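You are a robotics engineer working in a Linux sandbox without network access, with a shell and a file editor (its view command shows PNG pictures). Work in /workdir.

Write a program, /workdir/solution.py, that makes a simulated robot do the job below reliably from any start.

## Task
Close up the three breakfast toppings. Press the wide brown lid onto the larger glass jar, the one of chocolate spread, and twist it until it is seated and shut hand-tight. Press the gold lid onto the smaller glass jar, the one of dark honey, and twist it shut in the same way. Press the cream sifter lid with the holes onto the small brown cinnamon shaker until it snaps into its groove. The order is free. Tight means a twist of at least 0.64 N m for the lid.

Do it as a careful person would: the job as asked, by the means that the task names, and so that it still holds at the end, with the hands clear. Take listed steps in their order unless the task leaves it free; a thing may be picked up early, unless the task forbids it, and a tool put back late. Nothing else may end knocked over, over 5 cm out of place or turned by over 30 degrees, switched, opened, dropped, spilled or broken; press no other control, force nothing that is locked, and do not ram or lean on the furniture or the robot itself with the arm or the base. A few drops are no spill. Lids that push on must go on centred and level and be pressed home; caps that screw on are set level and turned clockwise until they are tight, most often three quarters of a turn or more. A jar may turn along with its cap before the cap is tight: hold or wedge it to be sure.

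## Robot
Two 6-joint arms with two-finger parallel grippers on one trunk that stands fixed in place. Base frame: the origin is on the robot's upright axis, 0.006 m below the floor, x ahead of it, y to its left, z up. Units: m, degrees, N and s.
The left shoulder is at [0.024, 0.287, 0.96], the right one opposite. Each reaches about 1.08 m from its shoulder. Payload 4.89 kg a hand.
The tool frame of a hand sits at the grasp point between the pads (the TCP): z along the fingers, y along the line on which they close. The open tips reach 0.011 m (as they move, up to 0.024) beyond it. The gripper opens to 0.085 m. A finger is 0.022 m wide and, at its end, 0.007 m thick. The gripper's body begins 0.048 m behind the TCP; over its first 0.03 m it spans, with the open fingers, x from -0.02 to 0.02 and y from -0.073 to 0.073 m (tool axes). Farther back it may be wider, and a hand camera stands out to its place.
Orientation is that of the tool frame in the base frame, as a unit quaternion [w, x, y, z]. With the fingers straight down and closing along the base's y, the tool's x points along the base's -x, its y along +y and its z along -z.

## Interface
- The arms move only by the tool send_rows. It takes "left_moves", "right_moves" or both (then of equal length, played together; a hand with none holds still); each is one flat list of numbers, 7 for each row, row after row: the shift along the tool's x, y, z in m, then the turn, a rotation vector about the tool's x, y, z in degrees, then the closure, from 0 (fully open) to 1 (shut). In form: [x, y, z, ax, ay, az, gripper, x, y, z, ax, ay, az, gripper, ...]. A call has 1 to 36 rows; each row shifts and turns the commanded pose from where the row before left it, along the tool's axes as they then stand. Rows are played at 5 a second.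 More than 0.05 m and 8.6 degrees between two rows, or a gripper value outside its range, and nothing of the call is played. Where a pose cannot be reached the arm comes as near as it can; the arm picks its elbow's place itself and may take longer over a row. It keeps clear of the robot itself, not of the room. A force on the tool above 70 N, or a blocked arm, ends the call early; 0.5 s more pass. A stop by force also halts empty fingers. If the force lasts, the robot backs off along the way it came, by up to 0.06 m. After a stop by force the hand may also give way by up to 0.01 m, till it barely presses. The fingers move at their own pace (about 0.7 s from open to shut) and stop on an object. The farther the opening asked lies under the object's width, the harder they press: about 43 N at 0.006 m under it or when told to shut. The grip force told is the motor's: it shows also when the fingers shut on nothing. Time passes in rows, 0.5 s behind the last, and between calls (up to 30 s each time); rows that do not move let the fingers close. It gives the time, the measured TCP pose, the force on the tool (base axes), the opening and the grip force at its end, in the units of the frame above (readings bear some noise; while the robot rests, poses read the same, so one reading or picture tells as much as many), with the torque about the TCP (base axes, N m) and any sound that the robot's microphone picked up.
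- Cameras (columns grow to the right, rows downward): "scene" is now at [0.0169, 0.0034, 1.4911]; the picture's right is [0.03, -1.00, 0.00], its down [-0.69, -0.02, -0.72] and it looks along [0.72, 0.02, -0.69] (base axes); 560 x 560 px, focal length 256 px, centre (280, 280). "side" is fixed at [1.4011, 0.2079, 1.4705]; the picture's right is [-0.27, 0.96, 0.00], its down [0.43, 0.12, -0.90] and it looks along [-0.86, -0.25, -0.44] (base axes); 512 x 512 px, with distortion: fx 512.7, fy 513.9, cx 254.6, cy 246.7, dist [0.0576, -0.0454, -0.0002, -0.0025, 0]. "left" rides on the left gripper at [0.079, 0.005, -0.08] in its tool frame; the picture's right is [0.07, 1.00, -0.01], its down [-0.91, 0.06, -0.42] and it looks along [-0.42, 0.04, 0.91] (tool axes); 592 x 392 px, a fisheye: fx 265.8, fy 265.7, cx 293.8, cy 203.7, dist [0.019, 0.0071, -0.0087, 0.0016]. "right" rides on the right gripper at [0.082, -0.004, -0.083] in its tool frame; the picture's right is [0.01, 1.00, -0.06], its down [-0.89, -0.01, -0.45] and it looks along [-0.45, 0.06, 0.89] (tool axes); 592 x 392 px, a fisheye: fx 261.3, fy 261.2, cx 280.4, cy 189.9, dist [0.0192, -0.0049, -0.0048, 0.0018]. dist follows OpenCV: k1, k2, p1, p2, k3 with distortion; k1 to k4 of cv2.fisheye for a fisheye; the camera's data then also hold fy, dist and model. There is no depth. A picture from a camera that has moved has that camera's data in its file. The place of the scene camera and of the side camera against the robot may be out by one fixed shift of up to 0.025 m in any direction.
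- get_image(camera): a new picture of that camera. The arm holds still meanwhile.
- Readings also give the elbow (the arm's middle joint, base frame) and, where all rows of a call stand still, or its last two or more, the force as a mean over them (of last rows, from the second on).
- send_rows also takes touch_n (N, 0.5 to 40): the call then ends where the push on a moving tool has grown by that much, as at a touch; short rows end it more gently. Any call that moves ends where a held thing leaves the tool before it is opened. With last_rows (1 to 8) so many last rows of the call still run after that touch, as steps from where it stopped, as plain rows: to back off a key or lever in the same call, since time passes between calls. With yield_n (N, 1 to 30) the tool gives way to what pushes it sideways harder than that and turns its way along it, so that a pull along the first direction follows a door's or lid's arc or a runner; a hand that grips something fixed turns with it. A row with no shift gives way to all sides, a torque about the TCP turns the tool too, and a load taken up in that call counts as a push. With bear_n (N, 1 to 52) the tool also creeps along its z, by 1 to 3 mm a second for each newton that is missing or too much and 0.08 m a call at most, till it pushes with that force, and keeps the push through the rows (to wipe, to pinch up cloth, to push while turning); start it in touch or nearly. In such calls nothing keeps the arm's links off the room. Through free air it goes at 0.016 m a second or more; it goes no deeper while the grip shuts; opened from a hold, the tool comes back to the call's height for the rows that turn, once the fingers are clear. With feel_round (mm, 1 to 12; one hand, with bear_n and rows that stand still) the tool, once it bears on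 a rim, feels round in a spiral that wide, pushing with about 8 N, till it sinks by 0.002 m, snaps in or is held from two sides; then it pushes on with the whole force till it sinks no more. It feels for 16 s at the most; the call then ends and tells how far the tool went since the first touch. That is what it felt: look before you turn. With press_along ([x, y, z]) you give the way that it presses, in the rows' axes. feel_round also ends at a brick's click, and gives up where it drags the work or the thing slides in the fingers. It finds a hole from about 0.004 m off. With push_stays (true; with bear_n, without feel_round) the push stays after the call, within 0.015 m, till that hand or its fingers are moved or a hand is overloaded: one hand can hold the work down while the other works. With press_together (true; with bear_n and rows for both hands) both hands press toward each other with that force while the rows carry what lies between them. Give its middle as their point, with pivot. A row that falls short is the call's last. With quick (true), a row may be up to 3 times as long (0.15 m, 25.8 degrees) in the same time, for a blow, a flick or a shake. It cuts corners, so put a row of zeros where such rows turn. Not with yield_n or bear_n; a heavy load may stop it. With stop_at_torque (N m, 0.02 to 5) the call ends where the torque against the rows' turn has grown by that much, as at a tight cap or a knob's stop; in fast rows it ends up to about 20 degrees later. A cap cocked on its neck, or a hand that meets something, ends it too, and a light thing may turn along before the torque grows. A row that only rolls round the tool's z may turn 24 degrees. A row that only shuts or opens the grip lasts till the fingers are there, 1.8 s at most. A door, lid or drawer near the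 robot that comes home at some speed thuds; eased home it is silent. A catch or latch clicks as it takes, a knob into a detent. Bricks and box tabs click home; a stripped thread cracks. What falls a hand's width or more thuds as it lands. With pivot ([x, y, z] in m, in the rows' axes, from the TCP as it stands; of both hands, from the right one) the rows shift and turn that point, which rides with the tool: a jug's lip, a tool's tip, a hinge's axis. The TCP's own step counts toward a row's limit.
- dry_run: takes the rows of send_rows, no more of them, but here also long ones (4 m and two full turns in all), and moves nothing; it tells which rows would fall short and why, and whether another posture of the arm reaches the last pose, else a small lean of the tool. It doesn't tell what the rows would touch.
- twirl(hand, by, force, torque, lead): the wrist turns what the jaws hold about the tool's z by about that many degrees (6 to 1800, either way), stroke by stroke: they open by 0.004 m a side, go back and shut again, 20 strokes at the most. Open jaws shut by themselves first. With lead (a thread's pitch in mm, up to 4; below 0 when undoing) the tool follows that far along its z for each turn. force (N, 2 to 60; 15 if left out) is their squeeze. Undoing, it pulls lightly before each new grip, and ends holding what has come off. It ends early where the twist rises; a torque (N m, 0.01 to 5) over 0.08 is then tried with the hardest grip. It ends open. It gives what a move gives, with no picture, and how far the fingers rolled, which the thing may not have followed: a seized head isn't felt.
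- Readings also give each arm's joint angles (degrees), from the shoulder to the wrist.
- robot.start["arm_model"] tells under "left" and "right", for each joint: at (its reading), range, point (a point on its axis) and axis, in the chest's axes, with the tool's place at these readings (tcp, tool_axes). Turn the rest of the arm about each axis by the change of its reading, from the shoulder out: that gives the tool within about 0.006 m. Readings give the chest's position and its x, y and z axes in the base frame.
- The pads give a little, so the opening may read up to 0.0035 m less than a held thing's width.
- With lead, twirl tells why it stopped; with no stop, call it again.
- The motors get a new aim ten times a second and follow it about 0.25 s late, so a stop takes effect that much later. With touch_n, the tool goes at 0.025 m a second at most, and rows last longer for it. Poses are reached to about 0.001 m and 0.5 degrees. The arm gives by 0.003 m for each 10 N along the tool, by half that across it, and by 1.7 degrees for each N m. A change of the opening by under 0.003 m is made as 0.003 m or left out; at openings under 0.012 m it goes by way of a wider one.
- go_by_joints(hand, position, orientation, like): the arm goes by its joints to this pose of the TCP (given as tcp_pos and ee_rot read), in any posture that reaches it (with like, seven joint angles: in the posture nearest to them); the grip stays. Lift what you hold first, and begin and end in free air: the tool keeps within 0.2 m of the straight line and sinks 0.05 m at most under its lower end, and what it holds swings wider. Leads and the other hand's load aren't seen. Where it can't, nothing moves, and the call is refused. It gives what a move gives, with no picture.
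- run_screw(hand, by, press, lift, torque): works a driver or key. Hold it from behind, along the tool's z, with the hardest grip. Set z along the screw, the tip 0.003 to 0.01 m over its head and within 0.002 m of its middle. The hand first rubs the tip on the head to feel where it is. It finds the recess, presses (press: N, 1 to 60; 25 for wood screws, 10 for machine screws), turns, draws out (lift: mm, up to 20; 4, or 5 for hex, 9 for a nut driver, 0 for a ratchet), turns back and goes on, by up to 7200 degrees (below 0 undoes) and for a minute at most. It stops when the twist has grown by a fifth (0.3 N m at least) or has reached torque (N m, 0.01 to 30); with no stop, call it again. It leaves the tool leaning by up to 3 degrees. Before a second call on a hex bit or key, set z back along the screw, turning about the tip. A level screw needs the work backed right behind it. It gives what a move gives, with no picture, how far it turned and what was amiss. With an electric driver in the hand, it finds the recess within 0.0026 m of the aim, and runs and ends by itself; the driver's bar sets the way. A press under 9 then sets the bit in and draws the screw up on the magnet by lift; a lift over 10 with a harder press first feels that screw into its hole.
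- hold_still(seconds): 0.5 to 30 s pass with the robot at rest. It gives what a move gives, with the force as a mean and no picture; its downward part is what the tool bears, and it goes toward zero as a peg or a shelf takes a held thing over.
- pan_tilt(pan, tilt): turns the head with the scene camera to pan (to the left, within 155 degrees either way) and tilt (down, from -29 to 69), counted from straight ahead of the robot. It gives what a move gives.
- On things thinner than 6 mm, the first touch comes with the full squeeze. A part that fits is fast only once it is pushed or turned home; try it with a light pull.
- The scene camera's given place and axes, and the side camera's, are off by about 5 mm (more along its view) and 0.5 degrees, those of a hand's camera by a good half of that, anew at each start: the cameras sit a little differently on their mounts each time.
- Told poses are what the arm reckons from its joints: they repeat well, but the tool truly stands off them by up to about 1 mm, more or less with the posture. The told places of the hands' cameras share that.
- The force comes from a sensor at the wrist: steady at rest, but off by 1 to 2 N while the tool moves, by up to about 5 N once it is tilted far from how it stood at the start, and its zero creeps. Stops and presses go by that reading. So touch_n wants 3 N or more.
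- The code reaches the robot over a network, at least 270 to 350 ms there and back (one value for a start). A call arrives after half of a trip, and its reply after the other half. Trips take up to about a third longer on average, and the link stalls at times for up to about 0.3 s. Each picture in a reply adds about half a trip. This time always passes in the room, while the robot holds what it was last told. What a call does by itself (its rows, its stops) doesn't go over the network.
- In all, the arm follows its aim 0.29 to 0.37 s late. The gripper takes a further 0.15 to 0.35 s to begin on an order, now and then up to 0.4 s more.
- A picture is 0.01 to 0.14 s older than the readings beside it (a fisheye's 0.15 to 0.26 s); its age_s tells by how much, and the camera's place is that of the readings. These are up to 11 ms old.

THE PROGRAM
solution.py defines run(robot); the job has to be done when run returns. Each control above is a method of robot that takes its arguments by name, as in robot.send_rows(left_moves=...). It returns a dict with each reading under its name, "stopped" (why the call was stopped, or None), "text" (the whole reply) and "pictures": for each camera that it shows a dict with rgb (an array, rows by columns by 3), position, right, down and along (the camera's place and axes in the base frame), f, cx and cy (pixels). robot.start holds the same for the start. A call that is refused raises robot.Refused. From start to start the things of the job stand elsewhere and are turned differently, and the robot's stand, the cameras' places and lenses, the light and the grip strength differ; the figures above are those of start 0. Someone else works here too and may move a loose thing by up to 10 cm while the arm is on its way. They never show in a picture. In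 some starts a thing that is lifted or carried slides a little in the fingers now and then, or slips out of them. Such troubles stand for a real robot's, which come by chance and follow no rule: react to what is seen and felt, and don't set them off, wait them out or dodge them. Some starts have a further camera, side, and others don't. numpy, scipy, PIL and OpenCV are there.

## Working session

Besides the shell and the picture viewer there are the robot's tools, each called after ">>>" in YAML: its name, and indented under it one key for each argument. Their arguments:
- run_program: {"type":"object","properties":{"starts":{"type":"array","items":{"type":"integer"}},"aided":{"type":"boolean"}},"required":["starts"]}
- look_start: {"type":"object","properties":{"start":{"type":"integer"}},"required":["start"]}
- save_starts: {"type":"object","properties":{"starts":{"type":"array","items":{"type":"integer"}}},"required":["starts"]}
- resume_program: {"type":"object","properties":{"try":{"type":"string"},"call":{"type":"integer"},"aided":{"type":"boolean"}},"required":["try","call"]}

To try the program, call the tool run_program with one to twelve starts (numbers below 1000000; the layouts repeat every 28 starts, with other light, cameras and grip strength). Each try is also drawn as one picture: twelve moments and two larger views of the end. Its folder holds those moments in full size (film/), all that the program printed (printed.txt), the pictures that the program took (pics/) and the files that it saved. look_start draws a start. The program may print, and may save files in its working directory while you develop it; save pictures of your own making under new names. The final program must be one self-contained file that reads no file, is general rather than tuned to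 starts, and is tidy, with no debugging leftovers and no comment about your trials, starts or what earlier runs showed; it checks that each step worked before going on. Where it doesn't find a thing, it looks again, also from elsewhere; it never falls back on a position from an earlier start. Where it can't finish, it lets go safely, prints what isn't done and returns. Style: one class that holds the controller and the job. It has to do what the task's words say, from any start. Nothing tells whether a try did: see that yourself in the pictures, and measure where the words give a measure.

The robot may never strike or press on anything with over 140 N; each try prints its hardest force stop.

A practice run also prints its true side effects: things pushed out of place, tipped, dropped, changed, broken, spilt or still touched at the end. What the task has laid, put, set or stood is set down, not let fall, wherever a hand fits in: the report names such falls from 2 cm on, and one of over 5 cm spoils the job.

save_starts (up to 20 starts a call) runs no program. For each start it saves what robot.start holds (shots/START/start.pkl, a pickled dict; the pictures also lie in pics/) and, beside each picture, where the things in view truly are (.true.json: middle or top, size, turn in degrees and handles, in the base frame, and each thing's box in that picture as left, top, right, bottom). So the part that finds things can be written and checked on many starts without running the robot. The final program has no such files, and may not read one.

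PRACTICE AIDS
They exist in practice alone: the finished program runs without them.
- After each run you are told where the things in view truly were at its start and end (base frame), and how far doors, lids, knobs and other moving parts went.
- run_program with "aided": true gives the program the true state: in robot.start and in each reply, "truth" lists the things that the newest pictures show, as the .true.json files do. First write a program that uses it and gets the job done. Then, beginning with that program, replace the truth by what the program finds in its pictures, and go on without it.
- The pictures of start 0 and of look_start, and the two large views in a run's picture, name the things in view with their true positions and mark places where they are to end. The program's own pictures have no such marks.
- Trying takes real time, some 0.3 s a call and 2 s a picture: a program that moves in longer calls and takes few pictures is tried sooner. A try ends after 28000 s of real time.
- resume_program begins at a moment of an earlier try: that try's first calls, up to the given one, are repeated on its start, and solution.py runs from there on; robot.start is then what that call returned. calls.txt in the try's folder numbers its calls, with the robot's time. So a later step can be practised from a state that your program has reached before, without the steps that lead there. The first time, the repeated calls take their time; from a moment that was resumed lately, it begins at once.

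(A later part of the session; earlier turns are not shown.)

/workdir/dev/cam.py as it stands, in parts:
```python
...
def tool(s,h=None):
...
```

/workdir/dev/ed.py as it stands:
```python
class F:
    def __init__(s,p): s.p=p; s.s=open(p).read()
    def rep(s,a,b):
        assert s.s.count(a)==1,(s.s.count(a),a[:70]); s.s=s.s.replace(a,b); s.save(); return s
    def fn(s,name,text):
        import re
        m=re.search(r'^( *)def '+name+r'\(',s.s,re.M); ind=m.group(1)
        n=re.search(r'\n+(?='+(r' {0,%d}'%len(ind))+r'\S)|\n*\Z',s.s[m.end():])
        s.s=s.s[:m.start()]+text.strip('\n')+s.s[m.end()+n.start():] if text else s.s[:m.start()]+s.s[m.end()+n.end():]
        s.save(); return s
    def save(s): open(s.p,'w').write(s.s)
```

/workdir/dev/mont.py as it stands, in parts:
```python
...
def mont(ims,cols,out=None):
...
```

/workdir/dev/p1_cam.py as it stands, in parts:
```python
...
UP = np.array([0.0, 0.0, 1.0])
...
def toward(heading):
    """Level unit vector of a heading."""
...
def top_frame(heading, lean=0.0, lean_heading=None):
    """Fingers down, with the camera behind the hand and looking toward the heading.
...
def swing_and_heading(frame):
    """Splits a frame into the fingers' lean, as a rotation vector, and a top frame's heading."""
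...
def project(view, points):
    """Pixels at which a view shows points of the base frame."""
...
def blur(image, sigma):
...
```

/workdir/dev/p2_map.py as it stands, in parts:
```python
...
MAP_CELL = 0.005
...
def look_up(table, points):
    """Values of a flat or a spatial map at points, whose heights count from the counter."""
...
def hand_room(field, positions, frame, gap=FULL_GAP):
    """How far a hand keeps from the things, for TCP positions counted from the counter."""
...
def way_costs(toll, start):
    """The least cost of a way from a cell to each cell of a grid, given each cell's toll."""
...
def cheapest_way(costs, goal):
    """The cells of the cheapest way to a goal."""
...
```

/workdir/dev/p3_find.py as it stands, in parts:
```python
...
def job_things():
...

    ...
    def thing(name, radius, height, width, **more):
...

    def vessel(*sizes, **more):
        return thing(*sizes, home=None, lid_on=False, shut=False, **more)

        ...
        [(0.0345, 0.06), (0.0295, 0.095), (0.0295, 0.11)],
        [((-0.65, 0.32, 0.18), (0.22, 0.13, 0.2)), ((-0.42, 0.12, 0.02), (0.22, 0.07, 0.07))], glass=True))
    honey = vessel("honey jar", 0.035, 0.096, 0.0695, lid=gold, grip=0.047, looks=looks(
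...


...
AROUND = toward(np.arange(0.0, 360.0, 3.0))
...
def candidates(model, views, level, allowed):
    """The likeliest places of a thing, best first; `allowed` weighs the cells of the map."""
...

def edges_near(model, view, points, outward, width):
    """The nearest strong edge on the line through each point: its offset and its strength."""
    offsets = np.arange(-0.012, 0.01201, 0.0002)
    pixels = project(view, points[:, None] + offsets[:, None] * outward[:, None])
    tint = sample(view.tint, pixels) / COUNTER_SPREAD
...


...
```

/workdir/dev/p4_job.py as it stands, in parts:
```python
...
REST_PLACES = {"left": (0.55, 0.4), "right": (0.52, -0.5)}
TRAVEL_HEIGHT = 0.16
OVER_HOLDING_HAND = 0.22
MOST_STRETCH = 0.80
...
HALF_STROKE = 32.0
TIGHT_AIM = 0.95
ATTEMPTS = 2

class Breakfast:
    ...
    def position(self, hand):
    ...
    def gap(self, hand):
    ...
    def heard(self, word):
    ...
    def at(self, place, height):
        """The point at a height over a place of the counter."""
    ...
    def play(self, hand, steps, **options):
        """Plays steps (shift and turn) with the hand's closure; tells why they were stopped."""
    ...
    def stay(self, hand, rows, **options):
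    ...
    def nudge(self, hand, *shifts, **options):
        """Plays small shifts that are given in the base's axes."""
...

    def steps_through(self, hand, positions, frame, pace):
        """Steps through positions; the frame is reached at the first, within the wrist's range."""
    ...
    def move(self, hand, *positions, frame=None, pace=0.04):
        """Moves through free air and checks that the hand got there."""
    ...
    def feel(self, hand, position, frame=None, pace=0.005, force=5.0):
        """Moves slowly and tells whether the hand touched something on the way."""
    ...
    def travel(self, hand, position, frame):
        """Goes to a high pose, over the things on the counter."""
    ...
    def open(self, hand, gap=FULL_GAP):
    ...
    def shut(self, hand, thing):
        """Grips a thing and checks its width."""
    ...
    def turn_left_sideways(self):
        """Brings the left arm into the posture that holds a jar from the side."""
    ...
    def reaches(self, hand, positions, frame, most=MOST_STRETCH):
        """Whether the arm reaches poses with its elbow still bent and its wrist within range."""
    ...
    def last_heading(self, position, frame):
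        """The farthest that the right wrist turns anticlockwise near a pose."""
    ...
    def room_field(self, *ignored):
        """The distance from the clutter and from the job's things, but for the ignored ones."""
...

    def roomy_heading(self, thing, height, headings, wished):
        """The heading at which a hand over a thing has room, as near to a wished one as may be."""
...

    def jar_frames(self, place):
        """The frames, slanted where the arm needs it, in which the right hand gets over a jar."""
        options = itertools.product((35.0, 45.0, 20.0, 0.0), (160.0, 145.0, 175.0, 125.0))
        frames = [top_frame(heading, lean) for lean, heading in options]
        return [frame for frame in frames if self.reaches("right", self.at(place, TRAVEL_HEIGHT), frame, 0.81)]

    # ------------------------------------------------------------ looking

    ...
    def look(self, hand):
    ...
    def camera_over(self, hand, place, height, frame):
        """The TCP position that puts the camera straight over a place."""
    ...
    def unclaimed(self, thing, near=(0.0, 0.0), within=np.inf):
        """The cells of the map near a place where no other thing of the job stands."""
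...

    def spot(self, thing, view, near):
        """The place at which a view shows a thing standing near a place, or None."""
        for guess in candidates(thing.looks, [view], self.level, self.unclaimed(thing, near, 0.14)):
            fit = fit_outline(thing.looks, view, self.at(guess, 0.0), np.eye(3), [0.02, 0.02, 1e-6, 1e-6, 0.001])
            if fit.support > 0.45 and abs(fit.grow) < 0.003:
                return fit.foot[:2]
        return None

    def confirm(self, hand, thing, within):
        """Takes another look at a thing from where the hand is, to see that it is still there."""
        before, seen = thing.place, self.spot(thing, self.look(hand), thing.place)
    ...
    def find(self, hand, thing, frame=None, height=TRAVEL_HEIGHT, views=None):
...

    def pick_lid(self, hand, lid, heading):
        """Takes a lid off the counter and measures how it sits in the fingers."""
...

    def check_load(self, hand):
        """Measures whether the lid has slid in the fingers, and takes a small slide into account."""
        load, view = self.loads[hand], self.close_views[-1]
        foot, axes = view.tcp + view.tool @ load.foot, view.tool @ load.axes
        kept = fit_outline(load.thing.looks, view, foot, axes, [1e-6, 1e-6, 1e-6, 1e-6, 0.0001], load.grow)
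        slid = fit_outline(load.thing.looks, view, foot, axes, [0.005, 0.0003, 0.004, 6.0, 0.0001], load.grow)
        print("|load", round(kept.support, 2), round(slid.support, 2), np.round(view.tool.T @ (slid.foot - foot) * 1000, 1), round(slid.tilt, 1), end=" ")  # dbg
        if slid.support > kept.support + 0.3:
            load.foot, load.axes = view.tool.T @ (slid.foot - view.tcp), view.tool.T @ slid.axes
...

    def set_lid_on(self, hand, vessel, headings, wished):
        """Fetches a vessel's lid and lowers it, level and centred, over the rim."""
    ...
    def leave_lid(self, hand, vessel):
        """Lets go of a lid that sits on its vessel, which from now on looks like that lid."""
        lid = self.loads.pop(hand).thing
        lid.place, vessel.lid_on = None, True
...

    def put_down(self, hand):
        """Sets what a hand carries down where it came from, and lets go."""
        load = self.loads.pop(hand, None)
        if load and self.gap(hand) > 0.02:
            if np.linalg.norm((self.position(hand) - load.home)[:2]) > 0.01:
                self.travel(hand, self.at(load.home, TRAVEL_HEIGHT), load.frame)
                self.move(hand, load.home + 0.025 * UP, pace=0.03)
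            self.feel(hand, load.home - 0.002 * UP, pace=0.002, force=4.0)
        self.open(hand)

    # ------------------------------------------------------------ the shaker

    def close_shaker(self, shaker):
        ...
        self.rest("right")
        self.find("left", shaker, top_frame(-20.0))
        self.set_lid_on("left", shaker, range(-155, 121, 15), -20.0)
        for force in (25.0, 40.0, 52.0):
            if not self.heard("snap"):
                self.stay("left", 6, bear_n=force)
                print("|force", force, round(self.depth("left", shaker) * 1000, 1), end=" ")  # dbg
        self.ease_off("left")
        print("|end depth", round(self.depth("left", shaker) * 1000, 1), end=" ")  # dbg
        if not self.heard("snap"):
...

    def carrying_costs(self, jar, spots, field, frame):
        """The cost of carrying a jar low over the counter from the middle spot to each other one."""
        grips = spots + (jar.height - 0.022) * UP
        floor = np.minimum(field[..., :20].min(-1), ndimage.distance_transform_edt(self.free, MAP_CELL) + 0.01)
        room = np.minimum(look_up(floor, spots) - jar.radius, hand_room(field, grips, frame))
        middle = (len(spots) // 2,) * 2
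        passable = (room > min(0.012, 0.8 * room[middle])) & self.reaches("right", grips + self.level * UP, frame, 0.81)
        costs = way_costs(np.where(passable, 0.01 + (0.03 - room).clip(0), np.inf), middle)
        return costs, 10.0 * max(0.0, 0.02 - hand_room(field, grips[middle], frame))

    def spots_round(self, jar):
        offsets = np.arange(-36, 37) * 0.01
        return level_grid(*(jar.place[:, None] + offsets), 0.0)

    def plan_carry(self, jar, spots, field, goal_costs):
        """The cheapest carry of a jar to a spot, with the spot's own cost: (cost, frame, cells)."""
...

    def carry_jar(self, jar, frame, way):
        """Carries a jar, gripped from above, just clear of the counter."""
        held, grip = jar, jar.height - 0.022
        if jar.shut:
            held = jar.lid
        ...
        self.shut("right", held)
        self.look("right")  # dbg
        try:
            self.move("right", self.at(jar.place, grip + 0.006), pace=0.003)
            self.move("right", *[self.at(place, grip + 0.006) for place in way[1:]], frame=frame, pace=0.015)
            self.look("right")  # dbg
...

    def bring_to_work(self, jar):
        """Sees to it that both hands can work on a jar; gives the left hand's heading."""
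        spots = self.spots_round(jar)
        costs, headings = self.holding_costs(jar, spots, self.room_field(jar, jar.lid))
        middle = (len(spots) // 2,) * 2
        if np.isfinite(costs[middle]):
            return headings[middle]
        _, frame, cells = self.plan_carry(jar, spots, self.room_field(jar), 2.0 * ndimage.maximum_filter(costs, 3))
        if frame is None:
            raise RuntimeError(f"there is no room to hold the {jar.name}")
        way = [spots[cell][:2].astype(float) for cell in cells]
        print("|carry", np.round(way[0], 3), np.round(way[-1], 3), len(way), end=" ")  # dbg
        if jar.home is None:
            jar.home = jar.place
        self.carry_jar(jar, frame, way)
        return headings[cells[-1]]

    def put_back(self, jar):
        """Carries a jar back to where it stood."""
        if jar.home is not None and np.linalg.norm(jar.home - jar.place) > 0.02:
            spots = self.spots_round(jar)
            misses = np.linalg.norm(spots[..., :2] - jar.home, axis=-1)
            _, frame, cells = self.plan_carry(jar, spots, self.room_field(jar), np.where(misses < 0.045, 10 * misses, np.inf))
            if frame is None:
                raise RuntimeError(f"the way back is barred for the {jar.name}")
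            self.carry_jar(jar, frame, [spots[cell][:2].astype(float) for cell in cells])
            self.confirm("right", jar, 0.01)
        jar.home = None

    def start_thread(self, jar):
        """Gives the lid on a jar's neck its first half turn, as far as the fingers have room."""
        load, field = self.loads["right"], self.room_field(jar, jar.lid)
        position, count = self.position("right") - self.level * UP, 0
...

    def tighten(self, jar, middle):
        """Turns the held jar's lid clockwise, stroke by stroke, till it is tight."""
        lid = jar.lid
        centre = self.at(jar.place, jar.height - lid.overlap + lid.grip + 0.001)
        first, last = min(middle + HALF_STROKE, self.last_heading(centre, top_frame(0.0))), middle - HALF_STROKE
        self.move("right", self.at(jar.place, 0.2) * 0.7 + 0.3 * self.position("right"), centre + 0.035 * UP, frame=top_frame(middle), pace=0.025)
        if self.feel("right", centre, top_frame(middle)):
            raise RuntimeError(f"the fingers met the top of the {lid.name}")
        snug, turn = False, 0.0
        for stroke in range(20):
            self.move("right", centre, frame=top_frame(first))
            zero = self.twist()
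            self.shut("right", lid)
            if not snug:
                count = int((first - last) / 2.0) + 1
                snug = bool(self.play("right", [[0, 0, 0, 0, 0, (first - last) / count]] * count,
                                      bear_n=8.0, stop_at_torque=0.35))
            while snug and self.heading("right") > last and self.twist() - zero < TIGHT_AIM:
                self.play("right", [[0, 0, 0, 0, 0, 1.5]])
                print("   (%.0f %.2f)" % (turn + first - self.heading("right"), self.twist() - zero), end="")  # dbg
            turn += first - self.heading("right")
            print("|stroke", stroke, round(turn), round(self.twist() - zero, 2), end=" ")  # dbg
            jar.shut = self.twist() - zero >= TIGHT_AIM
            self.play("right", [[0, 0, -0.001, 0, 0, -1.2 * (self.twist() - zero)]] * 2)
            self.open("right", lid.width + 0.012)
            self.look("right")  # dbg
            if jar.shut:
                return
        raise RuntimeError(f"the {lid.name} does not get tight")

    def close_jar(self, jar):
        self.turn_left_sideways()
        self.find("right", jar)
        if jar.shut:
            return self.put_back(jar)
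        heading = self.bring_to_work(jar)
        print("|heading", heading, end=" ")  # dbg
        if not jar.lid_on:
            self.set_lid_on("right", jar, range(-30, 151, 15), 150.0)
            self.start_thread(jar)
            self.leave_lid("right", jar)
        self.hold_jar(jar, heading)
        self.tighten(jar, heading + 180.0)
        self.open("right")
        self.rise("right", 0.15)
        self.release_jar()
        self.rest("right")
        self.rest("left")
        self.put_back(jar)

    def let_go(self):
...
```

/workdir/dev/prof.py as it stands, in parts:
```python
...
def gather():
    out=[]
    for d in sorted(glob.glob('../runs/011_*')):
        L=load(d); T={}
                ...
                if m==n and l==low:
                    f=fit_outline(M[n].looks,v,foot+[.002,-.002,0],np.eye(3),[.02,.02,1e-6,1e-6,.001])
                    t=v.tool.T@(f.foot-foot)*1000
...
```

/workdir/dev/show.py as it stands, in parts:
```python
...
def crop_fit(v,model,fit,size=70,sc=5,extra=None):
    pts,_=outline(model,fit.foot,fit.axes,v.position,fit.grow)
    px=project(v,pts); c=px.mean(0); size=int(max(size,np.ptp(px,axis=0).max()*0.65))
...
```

```bash
cd /workdir/dev && python - <<'E'
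from ed import F
g=F('p3_find.py')
g.rep("[((-0.65, 0.32, 0.18), (0.22, 0.13, 0.2)), ((-0.42, 0.12, 0.02), (0.22, 0.07, 0.07))], glass=True))",
"""[((-1.1, 0.5, 0.45), (0.25, 0.08, 0.15)), ((-0.65, 0.32, 0.18), (0.22, 0.13, 0.2)),
         ((-0.42, 0.12, 0.02), (0.22, 0.07, 0.07))], glass=True))""")
g.rep("home=None, lid_on=False, shut=False,","home=None, lid_on=False, turn=0.0, shut=False,")
g.s+='''

def picture_slide(before, after, border):
    """By how many pixels what lies within a border has moved up or down between two views."""
    def grain(view):
        shade = blur(np.log(view.rgb.mean(2) + 10.0), 1.0)
        down, right = np.gradient(shade)
        slope = right + 1j * down
        return slope ** 2 / (np.abs(slope) ** 2 + 0.02 ** 2)

    inside = cv2.fillConvexPoly(np.zeros_like(before.seen), border.round().astype(np.int32), 1.0) * before.seen
    first, second = grain(before) * inside, grain(after)
    shifts = np.arange(-20, 21)
    fits = np.array([(first.conj() * np.roll(second, -shift, 0)).real.sum(1) for shift in shifts])
    halves = np.split(fits, [int(border[:, 1].mean())], axis=1)
    return max(abs(shifts[half.sum(1).argmax()]) for half in halves)
'''
g.save()
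f=F('p4_job.py')
f.fn('spot','''
    def spot(self, thing, view, near):
        """The place at which a view shows a thing standing near a place, or None."""
        guesses = candidates(thing.looks, [view], self.level, self.unclaimed(thing, near, 0.14))
        if any(np.linalg.norm(guess - near) < 0.03 for guess in guesses):
            guesses.append(near)
        fits = [fit_outline(thing.looks, view, self.at(guess, 0.0)) for guess in guesses]
        fits = [fit for fit in fits if fit.support > 0.45 and abs(fit.grow) < 0.003]
        return max(fits, key=lambda fit: fit.support - 3.0 * np.linalg.norm(fit.foot[:2] - near)).foot[:2] if fits else None
''')
f.fn('roomy_heading','')
f.fn('jar_frames','''
    def jar_frames(self, place):
        """The frames, slanted where the arm needs it, in which the right hand gets over a jar."""
        options = itertools.product((35.0, 45.0, 20.0, 0.0, 55.0), (160.0, 145.0, 175.0, 125.0))
        frames = [top_frame(heading, lean) for lean, heading in options]
        return [frame for frame in frames if self.reaches("right", self.at(place, TRAVEL_HEIGHT), frame)]
''')
f.fn('pick_lid','''
    def plan_lid(self, hand, vessel):
        """The frame and height for taking a lid to its vessel by a short and low way, clear of things."""
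        lid = vessel.lid
        with_vessel, without = self.room_field(lid), self.room_field(lid, vessel)
        low = vessel.height + lid.grip + 0.008
        plans = []
        for heading in range(-160, 171, 10):
            frame = top_frame(heading)
            way = np.linspace(lid.place, self.camera_over(hand, vessel.place, low, frame)[:2], 12)
            whole = np.c_[np.vstack([way, np.linspace(way[-1], vessel.place, 6)]), np.zeros(18)]
            if self.reaches(hand, whole + (self.level + TRAVEL_HEIGHT) * UP, frame).all():
                rooms = [hand_room(with_vessel, np.r_[lid.place, lid.grip], frame),
                         hand_room(without, np.r_[vessel.place, low - 0.008 - lid.overlap], frame),
                         hand_room(without, whole + low * UP, frame, lid.width).min(),
                         look_up(without, whole + vessel.height * UP).min() - lid.radius]
                overflown = max(0.0, lid.radius - look_up(with_vessel[..., 0], way).min())
                cost = ((0.025 - np.array(rooms)).clip(0) @ [20.0, 20.0, 2.0, 2.0] + 3.0 * overflown
                        + np.linalg.norm(way[-1] - way[0]))
                plans.append((cost, frame, low if min(rooms[2:]) > 0.01 else TRAVEL_HEIGHT))
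        if not plans:
            raise RuntimeError(f"the {lid.name} or its place is out of reach")
        return min(plans, key=lambda plan: plan[0])[1:]

    def pick_lid(self, hand, lid, frame):
        """Grips a lid on the counter and measures how it sits in the fingers."""
        self.travel(hand, self.at(lid.place, TRAVEL_HEIGHT), frame)
        self.confirm(hand, lid, 0.012)
        self.move(hand, self.at(lid.place, lid.height + 0.035), frame=frame, pace=0.03)
        self.confirm(hand, lid, 0.005)
        if self.feel(hand, self.at(lid.place, lid.grip), frame):
            raise RuntimeError(f"the fingers met something beside the {lid.name}")
        self.shut(hand, lid)
        view = self.look(hand)
        fit = fit_outline(lid.looks, view, self.at(view.tcp, 0.0))
        foot = view.tool.T @ (fit.foot - view.tcp)
        print("|picked", lid.name, round(self.heading(hand)), np.round(foot * 1000, 1), round(fit.support, 2), end=" ")  # dbg
        if fit.support < 0.35 or np.linalg.norm(foot[:2]) > 0.004:
            raise RuntimeError(f"the {lid.name} sits badly in the fingers")
        self.loads[hand] = SimpleNamespace(lid=lid, view=view, foot=foot)
''')
f.fn('check_load','''
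    def check_load(self, hand):
        """Checks that the lid still sits in the fingers as it was gripped."""
        load = self.loads[hand]
        border = outline(load.lid.looks, load.view.tcp + load.view.tool @ load.foot, load.view.position, 0.001)[0]
        if picture_slide(load.view, self.look(hand), project(load.view, border)) > 2:
            raise RuntimeError(f"the {load.lid.name} slid in the fingers")
''')
f.fn('set_lid_on','''
    def set_lid_on(self, hand, vessel):
        """Fetches a vessel's lid and lowers it, level and centred, over the rim."""
        lid = vessel.lid
        self.sounds.clear()
        self.find(hand, lid, LOOKING_FRAMES[hand])
        frame, height = self.plan_lid(hand, vessel)
        self.pick_lid(hand, lid, frame)
        frame = self.loads[hand].view.tool
        self.move(hand, self.at(lid.place, height), self.camera_over(hand, vessel.place, height, frame), pace=0.02)
        self.confirm(hand, vessel, 0.01)
        over_rim = self.at(vessel.place, vessel.height + 0.006) - frame @ self.loads[hand].foot
        self.move(hand, self.at(over_rim, height), over_rim, frame=frame, pace=0.02)
        self.check_load(hand)
        if not self.nudge(hand, *[-0.0015 * UP] * 18, touch_n=4.0):
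            raise RuntimeError(f"the {vessel.name} is not under the lid")
        print("|depth", round(self.depth(hand, vessel) * 1000, 1), end=" ")  # dbg
        if self.depth(hand, vessel) < 0.45 * lid.overlap:
            self.tap_in(hand, vessel)
''')
f.rep("TRAVEL_HEIGHT = 0.16\n",'LOOKING_FRAMES = {"left": top_frame(70.0), "right": top_frame(-120.0)}\nTRAVEL_HEIGHT = 0.16\n')
f.rep("self.loads.pop(hand).thing","self.loads.pop(hand).lid")
f.fn('put_down','''
    def put_down(self, hand):
        """Sets a lid that a hand carries down where it came from, and lets go."""
        load = self.loads.pop(hand, None)
        if load and self.gap(hand) > load.lid.width - 0.006:
            home = load.view.tcp
            if np.linalg.norm((self.position(hand) - home)[:2]) > 0.01:
                self.travel(hand, self.at(home, self.height(hand) + load.lid.overlap + 0.01), load.view.tool)
                self.move(hand, home + 0.025 * UP, pace=0.02)
            self.feel(hand, home - 0.002 * UP, pace=0.002, force=4.0)
        self.open(hand)
''')
f.rep('self.find("left", shaker, top_frame(-20.0))','self.find("left", shaker, LOOKING_FRAMES["left"])')
f.rep('self.set_lid_on("left", shaker, range(-155, 121, 15), -20.0)','self.set_lid_on("left", shaker)')
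f.rep('''        self.ease_off("left")
''','''        if not self.heard("snap"):
            self.nudge("left", *[-0.001 * UP] * 3)
        self.ease_off("left")
''')
f.fn('carrying_costs','''
    def carrying_costs(self, jar, spots, field, frame):
        """The cost of carrying a jar low over the counter from the middle spot to each other one."""
        grips = spots + (jar.height - 0.022) * UP
        floor = np.minimum(field[..., 0], ndimage.distance_transform_edt(self.free, MAP_CELL) + 0.01)
        room = np.minimum(look_up(floor, spots) - jar.radius, hand_room(field, grips, frame))
        middle = (len(spots) // 2,) * 2
        passable = ((room > min(0.012, room[middle] - 0.002))
                    & self.reaches("right", spots + (self.level + TRAVEL_HEIGHT) * UP, frame, 0.805))
        costs = way_costs(np.where(passable, 0.01 + (0.03 - room).clip(0), np.inf), middle)
        return costs, 10.0 * max(0.0, 0.02 - hand_room(field, grips[middle], frame))
''')
f.rep("np.arange(-36, 37) * 0.01","np.arange(-42, 43) * 0.01")
f.fn('plan_carry','''
    def plan_carry(self, jar, goal_costs, *ignored):
        """The cheapest carry of a jar to one of the spots round it, each with its own cost, or None."""
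        spots, field = self.spots_round(jar), self.room_field(jar, *ignored)
        plans = []
        for frame in self.jar_frames(jar.place):
            costs, gripping = self.carrying_costs(jar, spots, field, frame)
            totals = costs + goal_costs + gripping + 0.004 * len(plans)
            goal = np.unravel_index(totals.argmin(), totals.shape)
            if np.isfinite(totals[goal]):
                way = [spots[cell][:2].astype(float) for cell in cheapest_way(costs, goal)]
                plans.append(SimpleNamespace(cost=totals[goal], frame=frame, goal=goal, way=way))
        return min(plans, key=lambda plan: plan.cost, default=None)

    def plan_work(self, jar, *ignored):
        """The carry to a spot where both hands can work on a jar, with the left hand's heading, or None."""
        costs, headings = self.holding_costs(jar, self.spots_round(jar), self.room_field(jar, jar.lid, *ignored))
        middle = (len(costs) // 2,) * 2
        if np.isfinite(costs[middle]):
            return SimpleNamespace(cost=0.0, way=[jar.place], heading=headings[middle])
        plan = self.plan_carry(jar, 2.0 * ndimage.maximum_filter(costs, 3), *ignored)
        if plan:
            plan.heading = headings[plan.goal]
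        return plan

    def plan_parking(self, other, jar):
        """The carry that takes the other jar out of the way of the work on a jar, or None."""
        work = self.plan_work(jar, other)
        if not work or other.place is None:
            return None
        needed = work.way + [work.way[-1] - back * toward(work.heading)[:2] for back in (0.06, 0.12, 0.18)]
        distances = np.linalg.norm(self.spots_round(other)[..., None, :2] - np.array(needed), axis=-1).min(-1)
        return self.plan_carry(other, np.where(distances > 0.11, 5.0 * (0.145 - distances).clip(0), np.inf))
''')
f.rep("def carry_jar(self, jar, frame, way):","def carry_jar(self, jar, plan):")
f.rep("        held, grip = jar, jar.height - 0.022\n","""        frame, held, grip = plan.frame, jar, jar.height - 0.022
        print("|carry", np.round(plan.way[0], 2), np.round(plan.way[-1], 2), len(plan.way), end=" ")  # dbg
""")
f.rep("for place in way[1:]], frame","for place in plan.way[1:]], frame")
f.rep('''        self.look("right")  # dbg
        try:''','''        self.look("right")  # dbg
        if jar.home is None:
            jar.home = jar.place
        try:''')
f.fn('bring_to_work','''
    def bring_to_work(self, jar):
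        """Sees to it that both hands can work on a jar; gives the left hand's heading."""
        other = next(each for each in self.jars if each is not jar)
        plan = self.plan_work(jar)
        parking = None if plan else self.plan_parking(other, jar)
        if parking and len(parking.way) > 1:
            self.carry_jar(other, parking)
            plan = self.plan_work(jar)
        if not plan:
            raise RuntimeError(f"there is no room to hold the {jar.name}")
        if len(plan.way) > 1:
            self.carry_jar(jar, plan)
        return plan.heading
''')
f.fn('put_back','''
    def put_back(self, jar):
        """Carries a jar back to where it stood."""
        if jar.home is None:
            return
        self.find("right", jar)
        misses = np.linalg.norm(self.spots_round(jar)[..., :2] - jar.home, axis=-1)
        plan = self.plan_carry(jar, np.where(misses < 0.035, 10.0 * misses, np.inf))
        if not plan:
            raise RuntimeError(f"the way back is barred for the {jar.name}")
        if len(plan.way) > 1:
            self.carry_jar(jar, plan)
            self.confirm("right", jar, 0.01)
        jar.home = None
''')
f.fn('start_thread','')
f.fn('tighten','''
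    def tighten(self, jar, middle):
        """Presses on the held jar's lid and turns it clockwise, stroke by stroke, till it is tight."""
        lid = jar.lid
        centre = self.at(jar.place, jar.height - lid.overlap + lid.grip + 0.002)
        first, last = min(middle + HALF_STROKE, self.last_heading(centre, top_frame(0.0))), middle - HALF_STROKE
        self.move("right", self.at(jar.place, 0.2) * 0.7 + 0.3 * self.position("right"), centre + 0.035 * UP,
                  frame=top_frame(middle), pace=0.025)
        if self.feel("right", centre, top_frame(middle)):
            raise RuntimeError(f"the fingers met the top of the {lid.name}")
        snug = False
        for _ in range(20):
            self.move("right", centre, frame=top_frame(first))
            zero = self.twist()
            self.shut("right", lid)
            if not snug:
                count = int((first - last) / (6.0 if jar.turn + first - last < 240.0 else 2.0)) + 1
                snug = bool(self.roll([0.0, 0.0] + [(first - last) / count] * count, bear_n=12.0, stop_at_torque=0.35))
            while snug and self.heading("right") > last and self.twist() - zero < TIGHT_TWIST:
                self.roll([1.5])
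            jar.turn += first - self.heading("right")
            twist = self.twist() - zero
            print("|%.0f:%.2f" % (jar.turn, twist), end=" ")  # dbg
            self.play("right", [[0, 0, -0.001, 0, 0, -twist]] * 2)
            self.open("right", lid.width + 0.012)
            if twist >= TIGHT_TWIST:
                jar.shut = True
                self.look("right")  # dbg
                self.look("left")  # dbg
                return
        raise RuntimeError(f"the {lid.name} does not get tight")
''')
f.rep("TIGHT_AIM = ","TIGHT_TWIST = ").rep("ATTEMPTS = 2","ATTEMPTS = 3")
f.rep('''    def steps_through(self''','''    def roll(self, angles, **options):
        """Turns the right hand clockwise about its fingers, by an angle in each row."""
        return self.play("right", [[0.0, 0.0, 0.0, 0.0, 0.0, angle] for angle in angles], **options)

    def steps_through(self''')
f.fn('close_jar','''
    def close_jar(self, jar):
        """Presses a jar's lid on and twists it tight."""
        self.turn_left_sideways()
        self.find("right", jar)
        heading = self.bring_to_work(jar)
        print("|heading", heading, end=" ")  # dbg
        if not jar.lid_on:
            self.set_lid_on("right", jar)
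            self.stay("right", 8, bear_n=12.0)
            self.ease_off("right")
            print("|pressed", round(self.depth("right", jar) * 1000, 1), end=" ")  # dbg
            if self.depth("right", jar) < 0.5 * jar.lid.overlap:
                raise RuntimeError(f"the {jar.lid.name} did not go onto the neck")
            self.leave_lid("right", jar)
            self.confirm("right", jar, 0.01)
        self.hold_jar(jar, heading)
        self.tighten(jar, heading + 180.0)
        self.let_go()
''')
f.fn('run','''
    def work_through(self, step, vessels):
        """Takes a step with each vessel, and comes back to those with which it failed."""
        for _ in range(ATTEMPTS):
            vessels = [vessel for vessel in vessels if not self.attempt(step, vessel)]

    def run(self):
        if any(self.attempt(self.survey) for _ in range(2)):
            self.work_through(self.close_shaker, [self.shaker])
            self.work_through(self.close_jar, self.jars)
            self.work_through(self.put_back, self.jars[::-1])
            self.let_go()
        for vessel in self.vessels:
            if not vessel.shut:
                print(f"Not done: the {vessel.name} is not shut.")
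            if vessel.home is not None:
                print(f"Not done: the {vessel.name} is not back in its place.")
''')
# upright-only outline fit
g.fn('outline','''
def outline(model, foot, eye, grow):
    """Points of an upright thing's outline as seen from a place, one for each direction around it."""
    radii, heights = model.circles.T
    spread = (radii - (AROUND @ (eye - foot))[:, None]) / (eye[2] - foot[2] - heights)
    which = spread.argmin(1) if model.glass else spread.argmax(1)
    return foot + AROUND * (radii[which, None] + grow) + heights[which, None] * UP
''')
g.rep("def edges_near(model, view, points, outward, width):","def edges_near(model, view, points, width):").rep("offsets[:, None] * outward[:, None])","offsets[:, None] * AROUND[:, None])")
g.fn('fit_outline','''
def fit_outline(model, view, foot):
    """Fits the place and size of an upright thing's outline, starting from a place of its foot.

    In the result, grow is the change of the radius and support the share that lies on an edge.
    """
    def posed(values):
        return foot + np.r_[0.02 * values[:2], 0.0], view.position, 0.001 * values[2]

    def misses(values):
        return ((outline(model, *posed(values)) - view.position) * normals).sum(1)

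    def cost(values):
        errors = misses(values) / (0.3 * width)
        return np.concatenate([weights * np.sign(errors) * np.sqrt(np.log1p(errors ** 2)), values])

    values = np.zeros(3)
    for width in (0.006, 0.004, 0.002, 0.0012, 0.001):
        points = outline(model, *posed(values))
        offsets, strength = edges_near(model, view, points, width)
        normals = np.cross(points + offsets[:, None] * AROUND - view.position, np.cross(UP, AROUND))
        normals /= (normals * AROUND).sum(1, keepdims=True)
        weights = np.clip(strength / 0.08, 0.0, 1.0)
        values = least_squares(cost, values, method="lm").x
    place, _, grow = posed(values)
    fit = SimpleNamespace(foot=place, grow=grow, support=np.mean(weights * (np.abs(misses(values)) < 0.0007)))
    fit.edges, fit.weights = points + offsets[:, None] * AROUND, weights  # dbg
    return fit
''')
f.rep("load.view.position, 0.001)[0]","load.view.position, 0.001)")
E
sed -i 's/pts,_=outline(model,fit.foot,fit.axes,v.position,fit.grow)/pts=outline(model,fit.foot,v.position,fit.grow)/' show.py; sed -i 's/,np.eye(3),\[.02,.02,1e-6,1e-6,.001\]//' prof.py
cat > t20.py <<'E'
from state import *
import time
ims=[]
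for d in sorted(sum((glob.glob('../runs/'+a) for a in sys.argv[1:]),[])):
    J=job_of(d); im=draw(J); out=[]; t=time.time()
    def lidplan(h,v):
        fr,ht=J.plan_lid(h,v); out.append('h%.0f%s'%(swing_and_heading(fr)[1],'^'*(ht==.16))); cv2.polylines(im,[np.array([pix(p) for p in (v.lid.place,J.camera_over(h,v.place,0,fr),v.place)])],False,(255,255,255),1); v.lid.place=None
    def do(j,p,col):
        out.append(None if p is None else round(float(p.cost),2))
        if p and len(p.way)>1:
            cv2.polylines(im,[np.array([pix(k) for k in p.way])],False,col,1); j.home=j.place if j.home is None else j.home; j.place=p.way[-1]
    lidplan('left',J.shaker); sideways(J)
    for jar,other,col in zip(J.jars,J.jars[::-1],((0,255,0),(0,255,255))):
        p=J.plan_work(jar)
        if not p: out.append('park'); do(other,J.plan_parking(other,jar),(0,0,255)); p=J.plan_work(jar)
        do(jar,p,col)
        if p: lidplan('right',jar)
    for jar in J.jars[::-1]:
        if jar.home is not None:
            m=np.linalg.norm(J.spots_round(jar)[...,:2]-jar.home,axis=-1); out.append('back'); do(jar,J.plan_carry(jar,np.where(m<.035,10*m,np.inf)),(255,200,0))
    print(d[-11:],*out,'%.0fs'%(time.time()-t)); cv2.putText(im,d[-7:],(5,15),0,.5,(255,255,255)); ims.append(im)
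mont(ims,3,'/tmp/a.png')
E
python t20.py '011*' '012*30' '014*'; python - <<'E'
from show import *
from prof import models
M=models()
for d in sorted(glob.glob('../runs/01[24]*')):
    L=load(d); G=[e for e in L if e['name']=='get_image']; o=[]
    for a,b,c in zip(G,G[1:],G[2:]):
        if a['where'][-2]=='pick_lid' and c['where'][-2]=='set_lid_on':
            v=view(a); n='sifter' if v.camera=='left' else 'brown' if v.gap>.067 else 'gold'
            bd=project(v,outline(M[n].looks,np.r_[v.tcp[:2],a['level']],v.position,.001)); o.append((n,int(picture_slide(v,view(b),bd)),int(picture_slide(v,view(c),bd))))
    print(o)
E
```

```text
011_start28 h120 0.17 h-150 0.38 h-80 back 0.37 back 0.15 12s
011_start31 h50^ 0.0 h10 0.0 h-110 6s
011_start33 h50 0.0 h-150 0.53 h20 back 0.29 9s
011_start35 h40 0.0 h-130 park 0.1 0.44 h-100 back 0.39 back 0.1 21s
011_start37 h50^ 0.0 h-140 0.57 h-80 back 0.51 10s
011_start40 h80 0.06 h-150 0.36 h170 back 0.27 back 0.04 12s
012_start30 h20 0.0 h-120 0.46 h120 back 0.37 10s
/014_start0 h110 0.17 h-160 0.19 h-100^ back 0.1 back 0.15 13s
/014_start1 h60 0.0 h-130 park 0.16 0.25 h-150 back 0.15 back 0.17 23s
/014_start4 h60^ 0.0 h-100 0.45 h-50 back 0.42 11s
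/014_start6 h30^ 0.13 h-160 0.39 h-60 back 0.37 back 0.11 13s
[('sifter', 0, 0), ('brown', 0, 0)]
[('sifter', 0, 0), ('brown', 0, 0)]
[('gold', 0, 0)]
[('sifter', 0, 0), ('brown', 0, 1)]
[('sifter', 0, 0), ('sifter', 0, 0), ('brown', 1, 0), ('gold', 0, 0)]
[('sifter', 0, 0), ('gold', 0, 0)]
```

View /tmp/a.png

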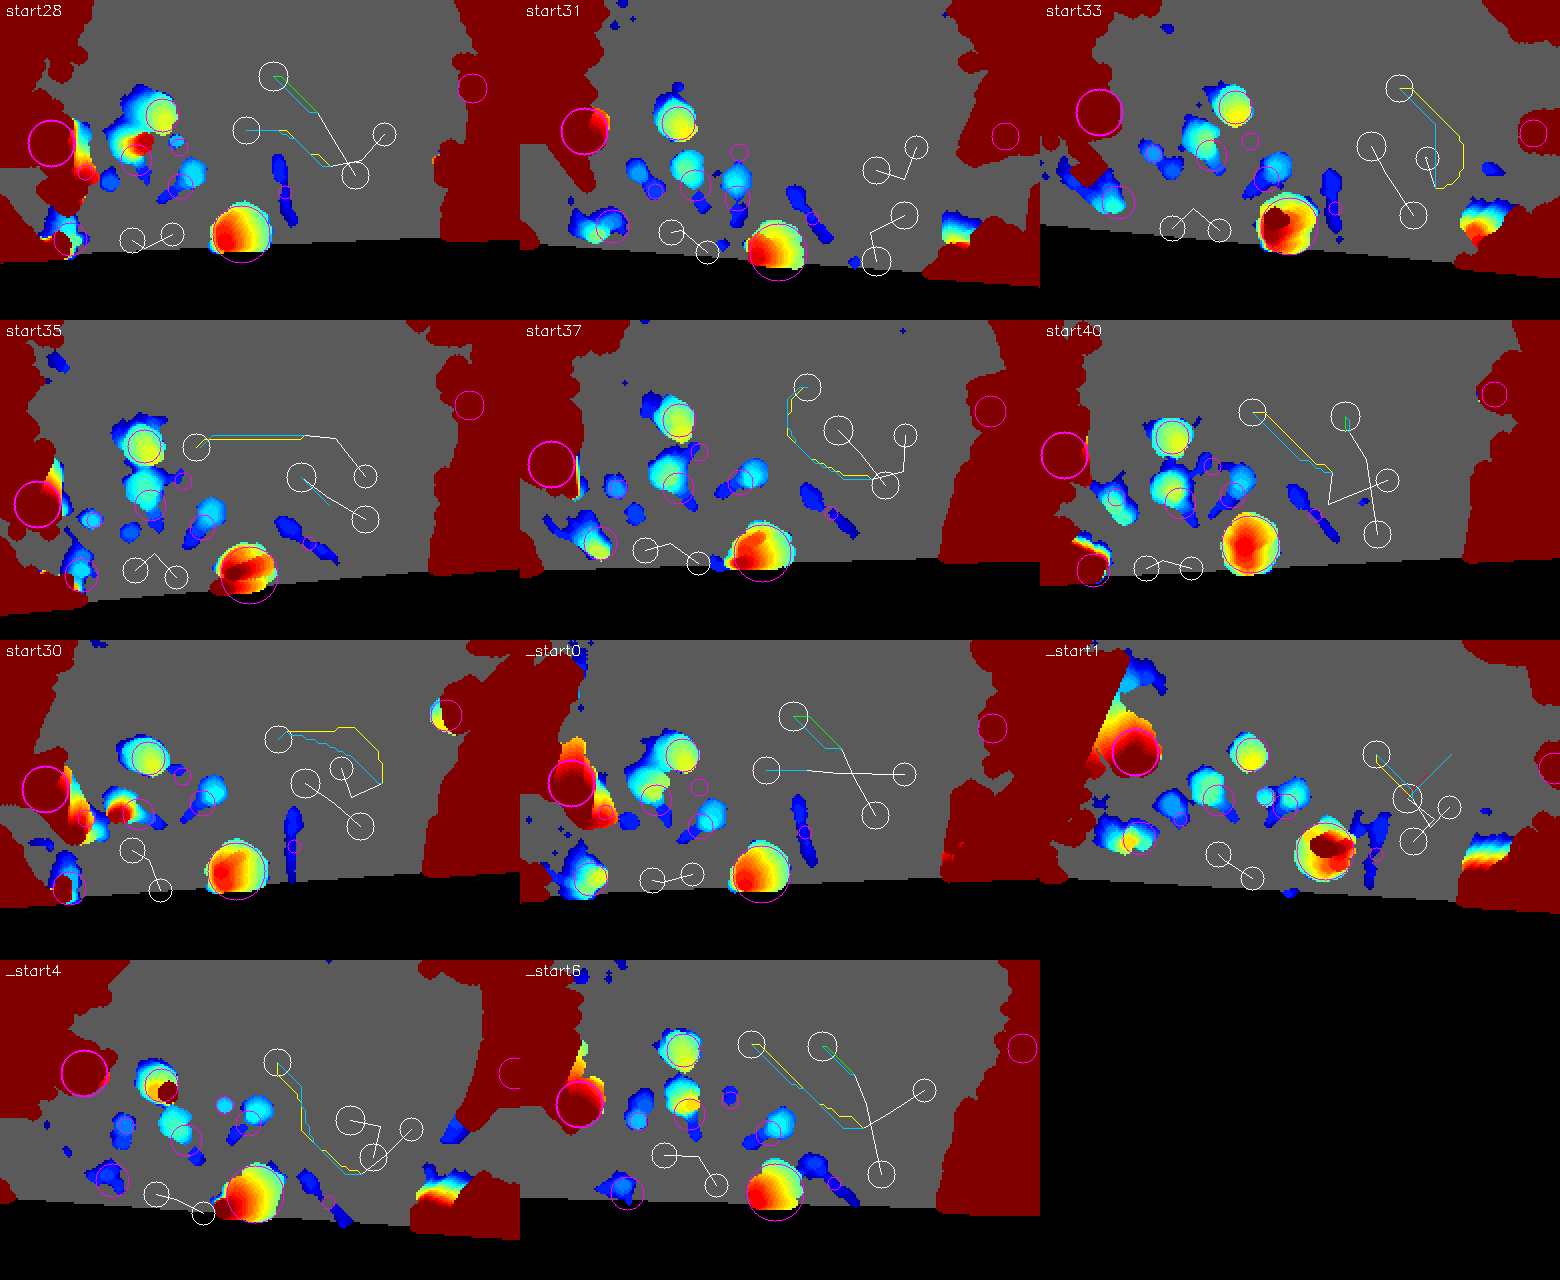

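```bash
cd /workdir/dev && python - <<'E'
from ed import F
f=F('p4_job.py')
f.fn('plan_lid','''
    def plan_lid(self, hand, vessel):
        """The frame and height for taking a lid to its vessel by a short and low way, clear of things."""
        lid = vessel.lid
        with_vessel, without = self.room_field(lid), self.room_field(lid, vessel)
        low = vessel.height + lid.grip + 0.008
        plans = []
        for heading in range(-160, 171, 10):
            frame = top_frame(heading)
            beside = self.camera_over(hand, vessel.place, low, frame)[:2]
            way = np.c_[np.r_[np.linspace(lid.place, beside, 12), np.linspace(beside, vessel.place, 6)], np.zeros(18)]
            if self.reaches(hand, way + (self.level + TRAVEL_HEIGHT) * UP, frame).all():
                passing = np.minimum(hand_room(without, way + low * UP, frame, lid.width),
                                     look_up(without, way + vessel.height * UP) - lid.radius)
                rooms = np.array([hand_room(with_vessel, way[0] + lid.grip * UP, frame),
                                  hand_room(without, way[-1] + (vessel.height - lid.overlap + lid.grip) * UP, frame),
                                  passing.min(), look_up(with_vessel, way[:12]).min() - 0.01])
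                cost = (0.025 - rooms).clip(0) @ [20.0, 20.0, 2.0, 3.0] + np.linalg.norm(beside - lid.place)
                plans.append((cost, frame, low if passing.min() > min(0.01, passing[-1] - 0.003) else TRAVEL_HEIGHT))
        if not plans:
            raise RuntimeError(f"the {lid.name} or its place is out of reach")
        return min(plans, key=lambda plan: plan[0])[1:]
''')
E
python build.py
```

```text
1299 lines
```

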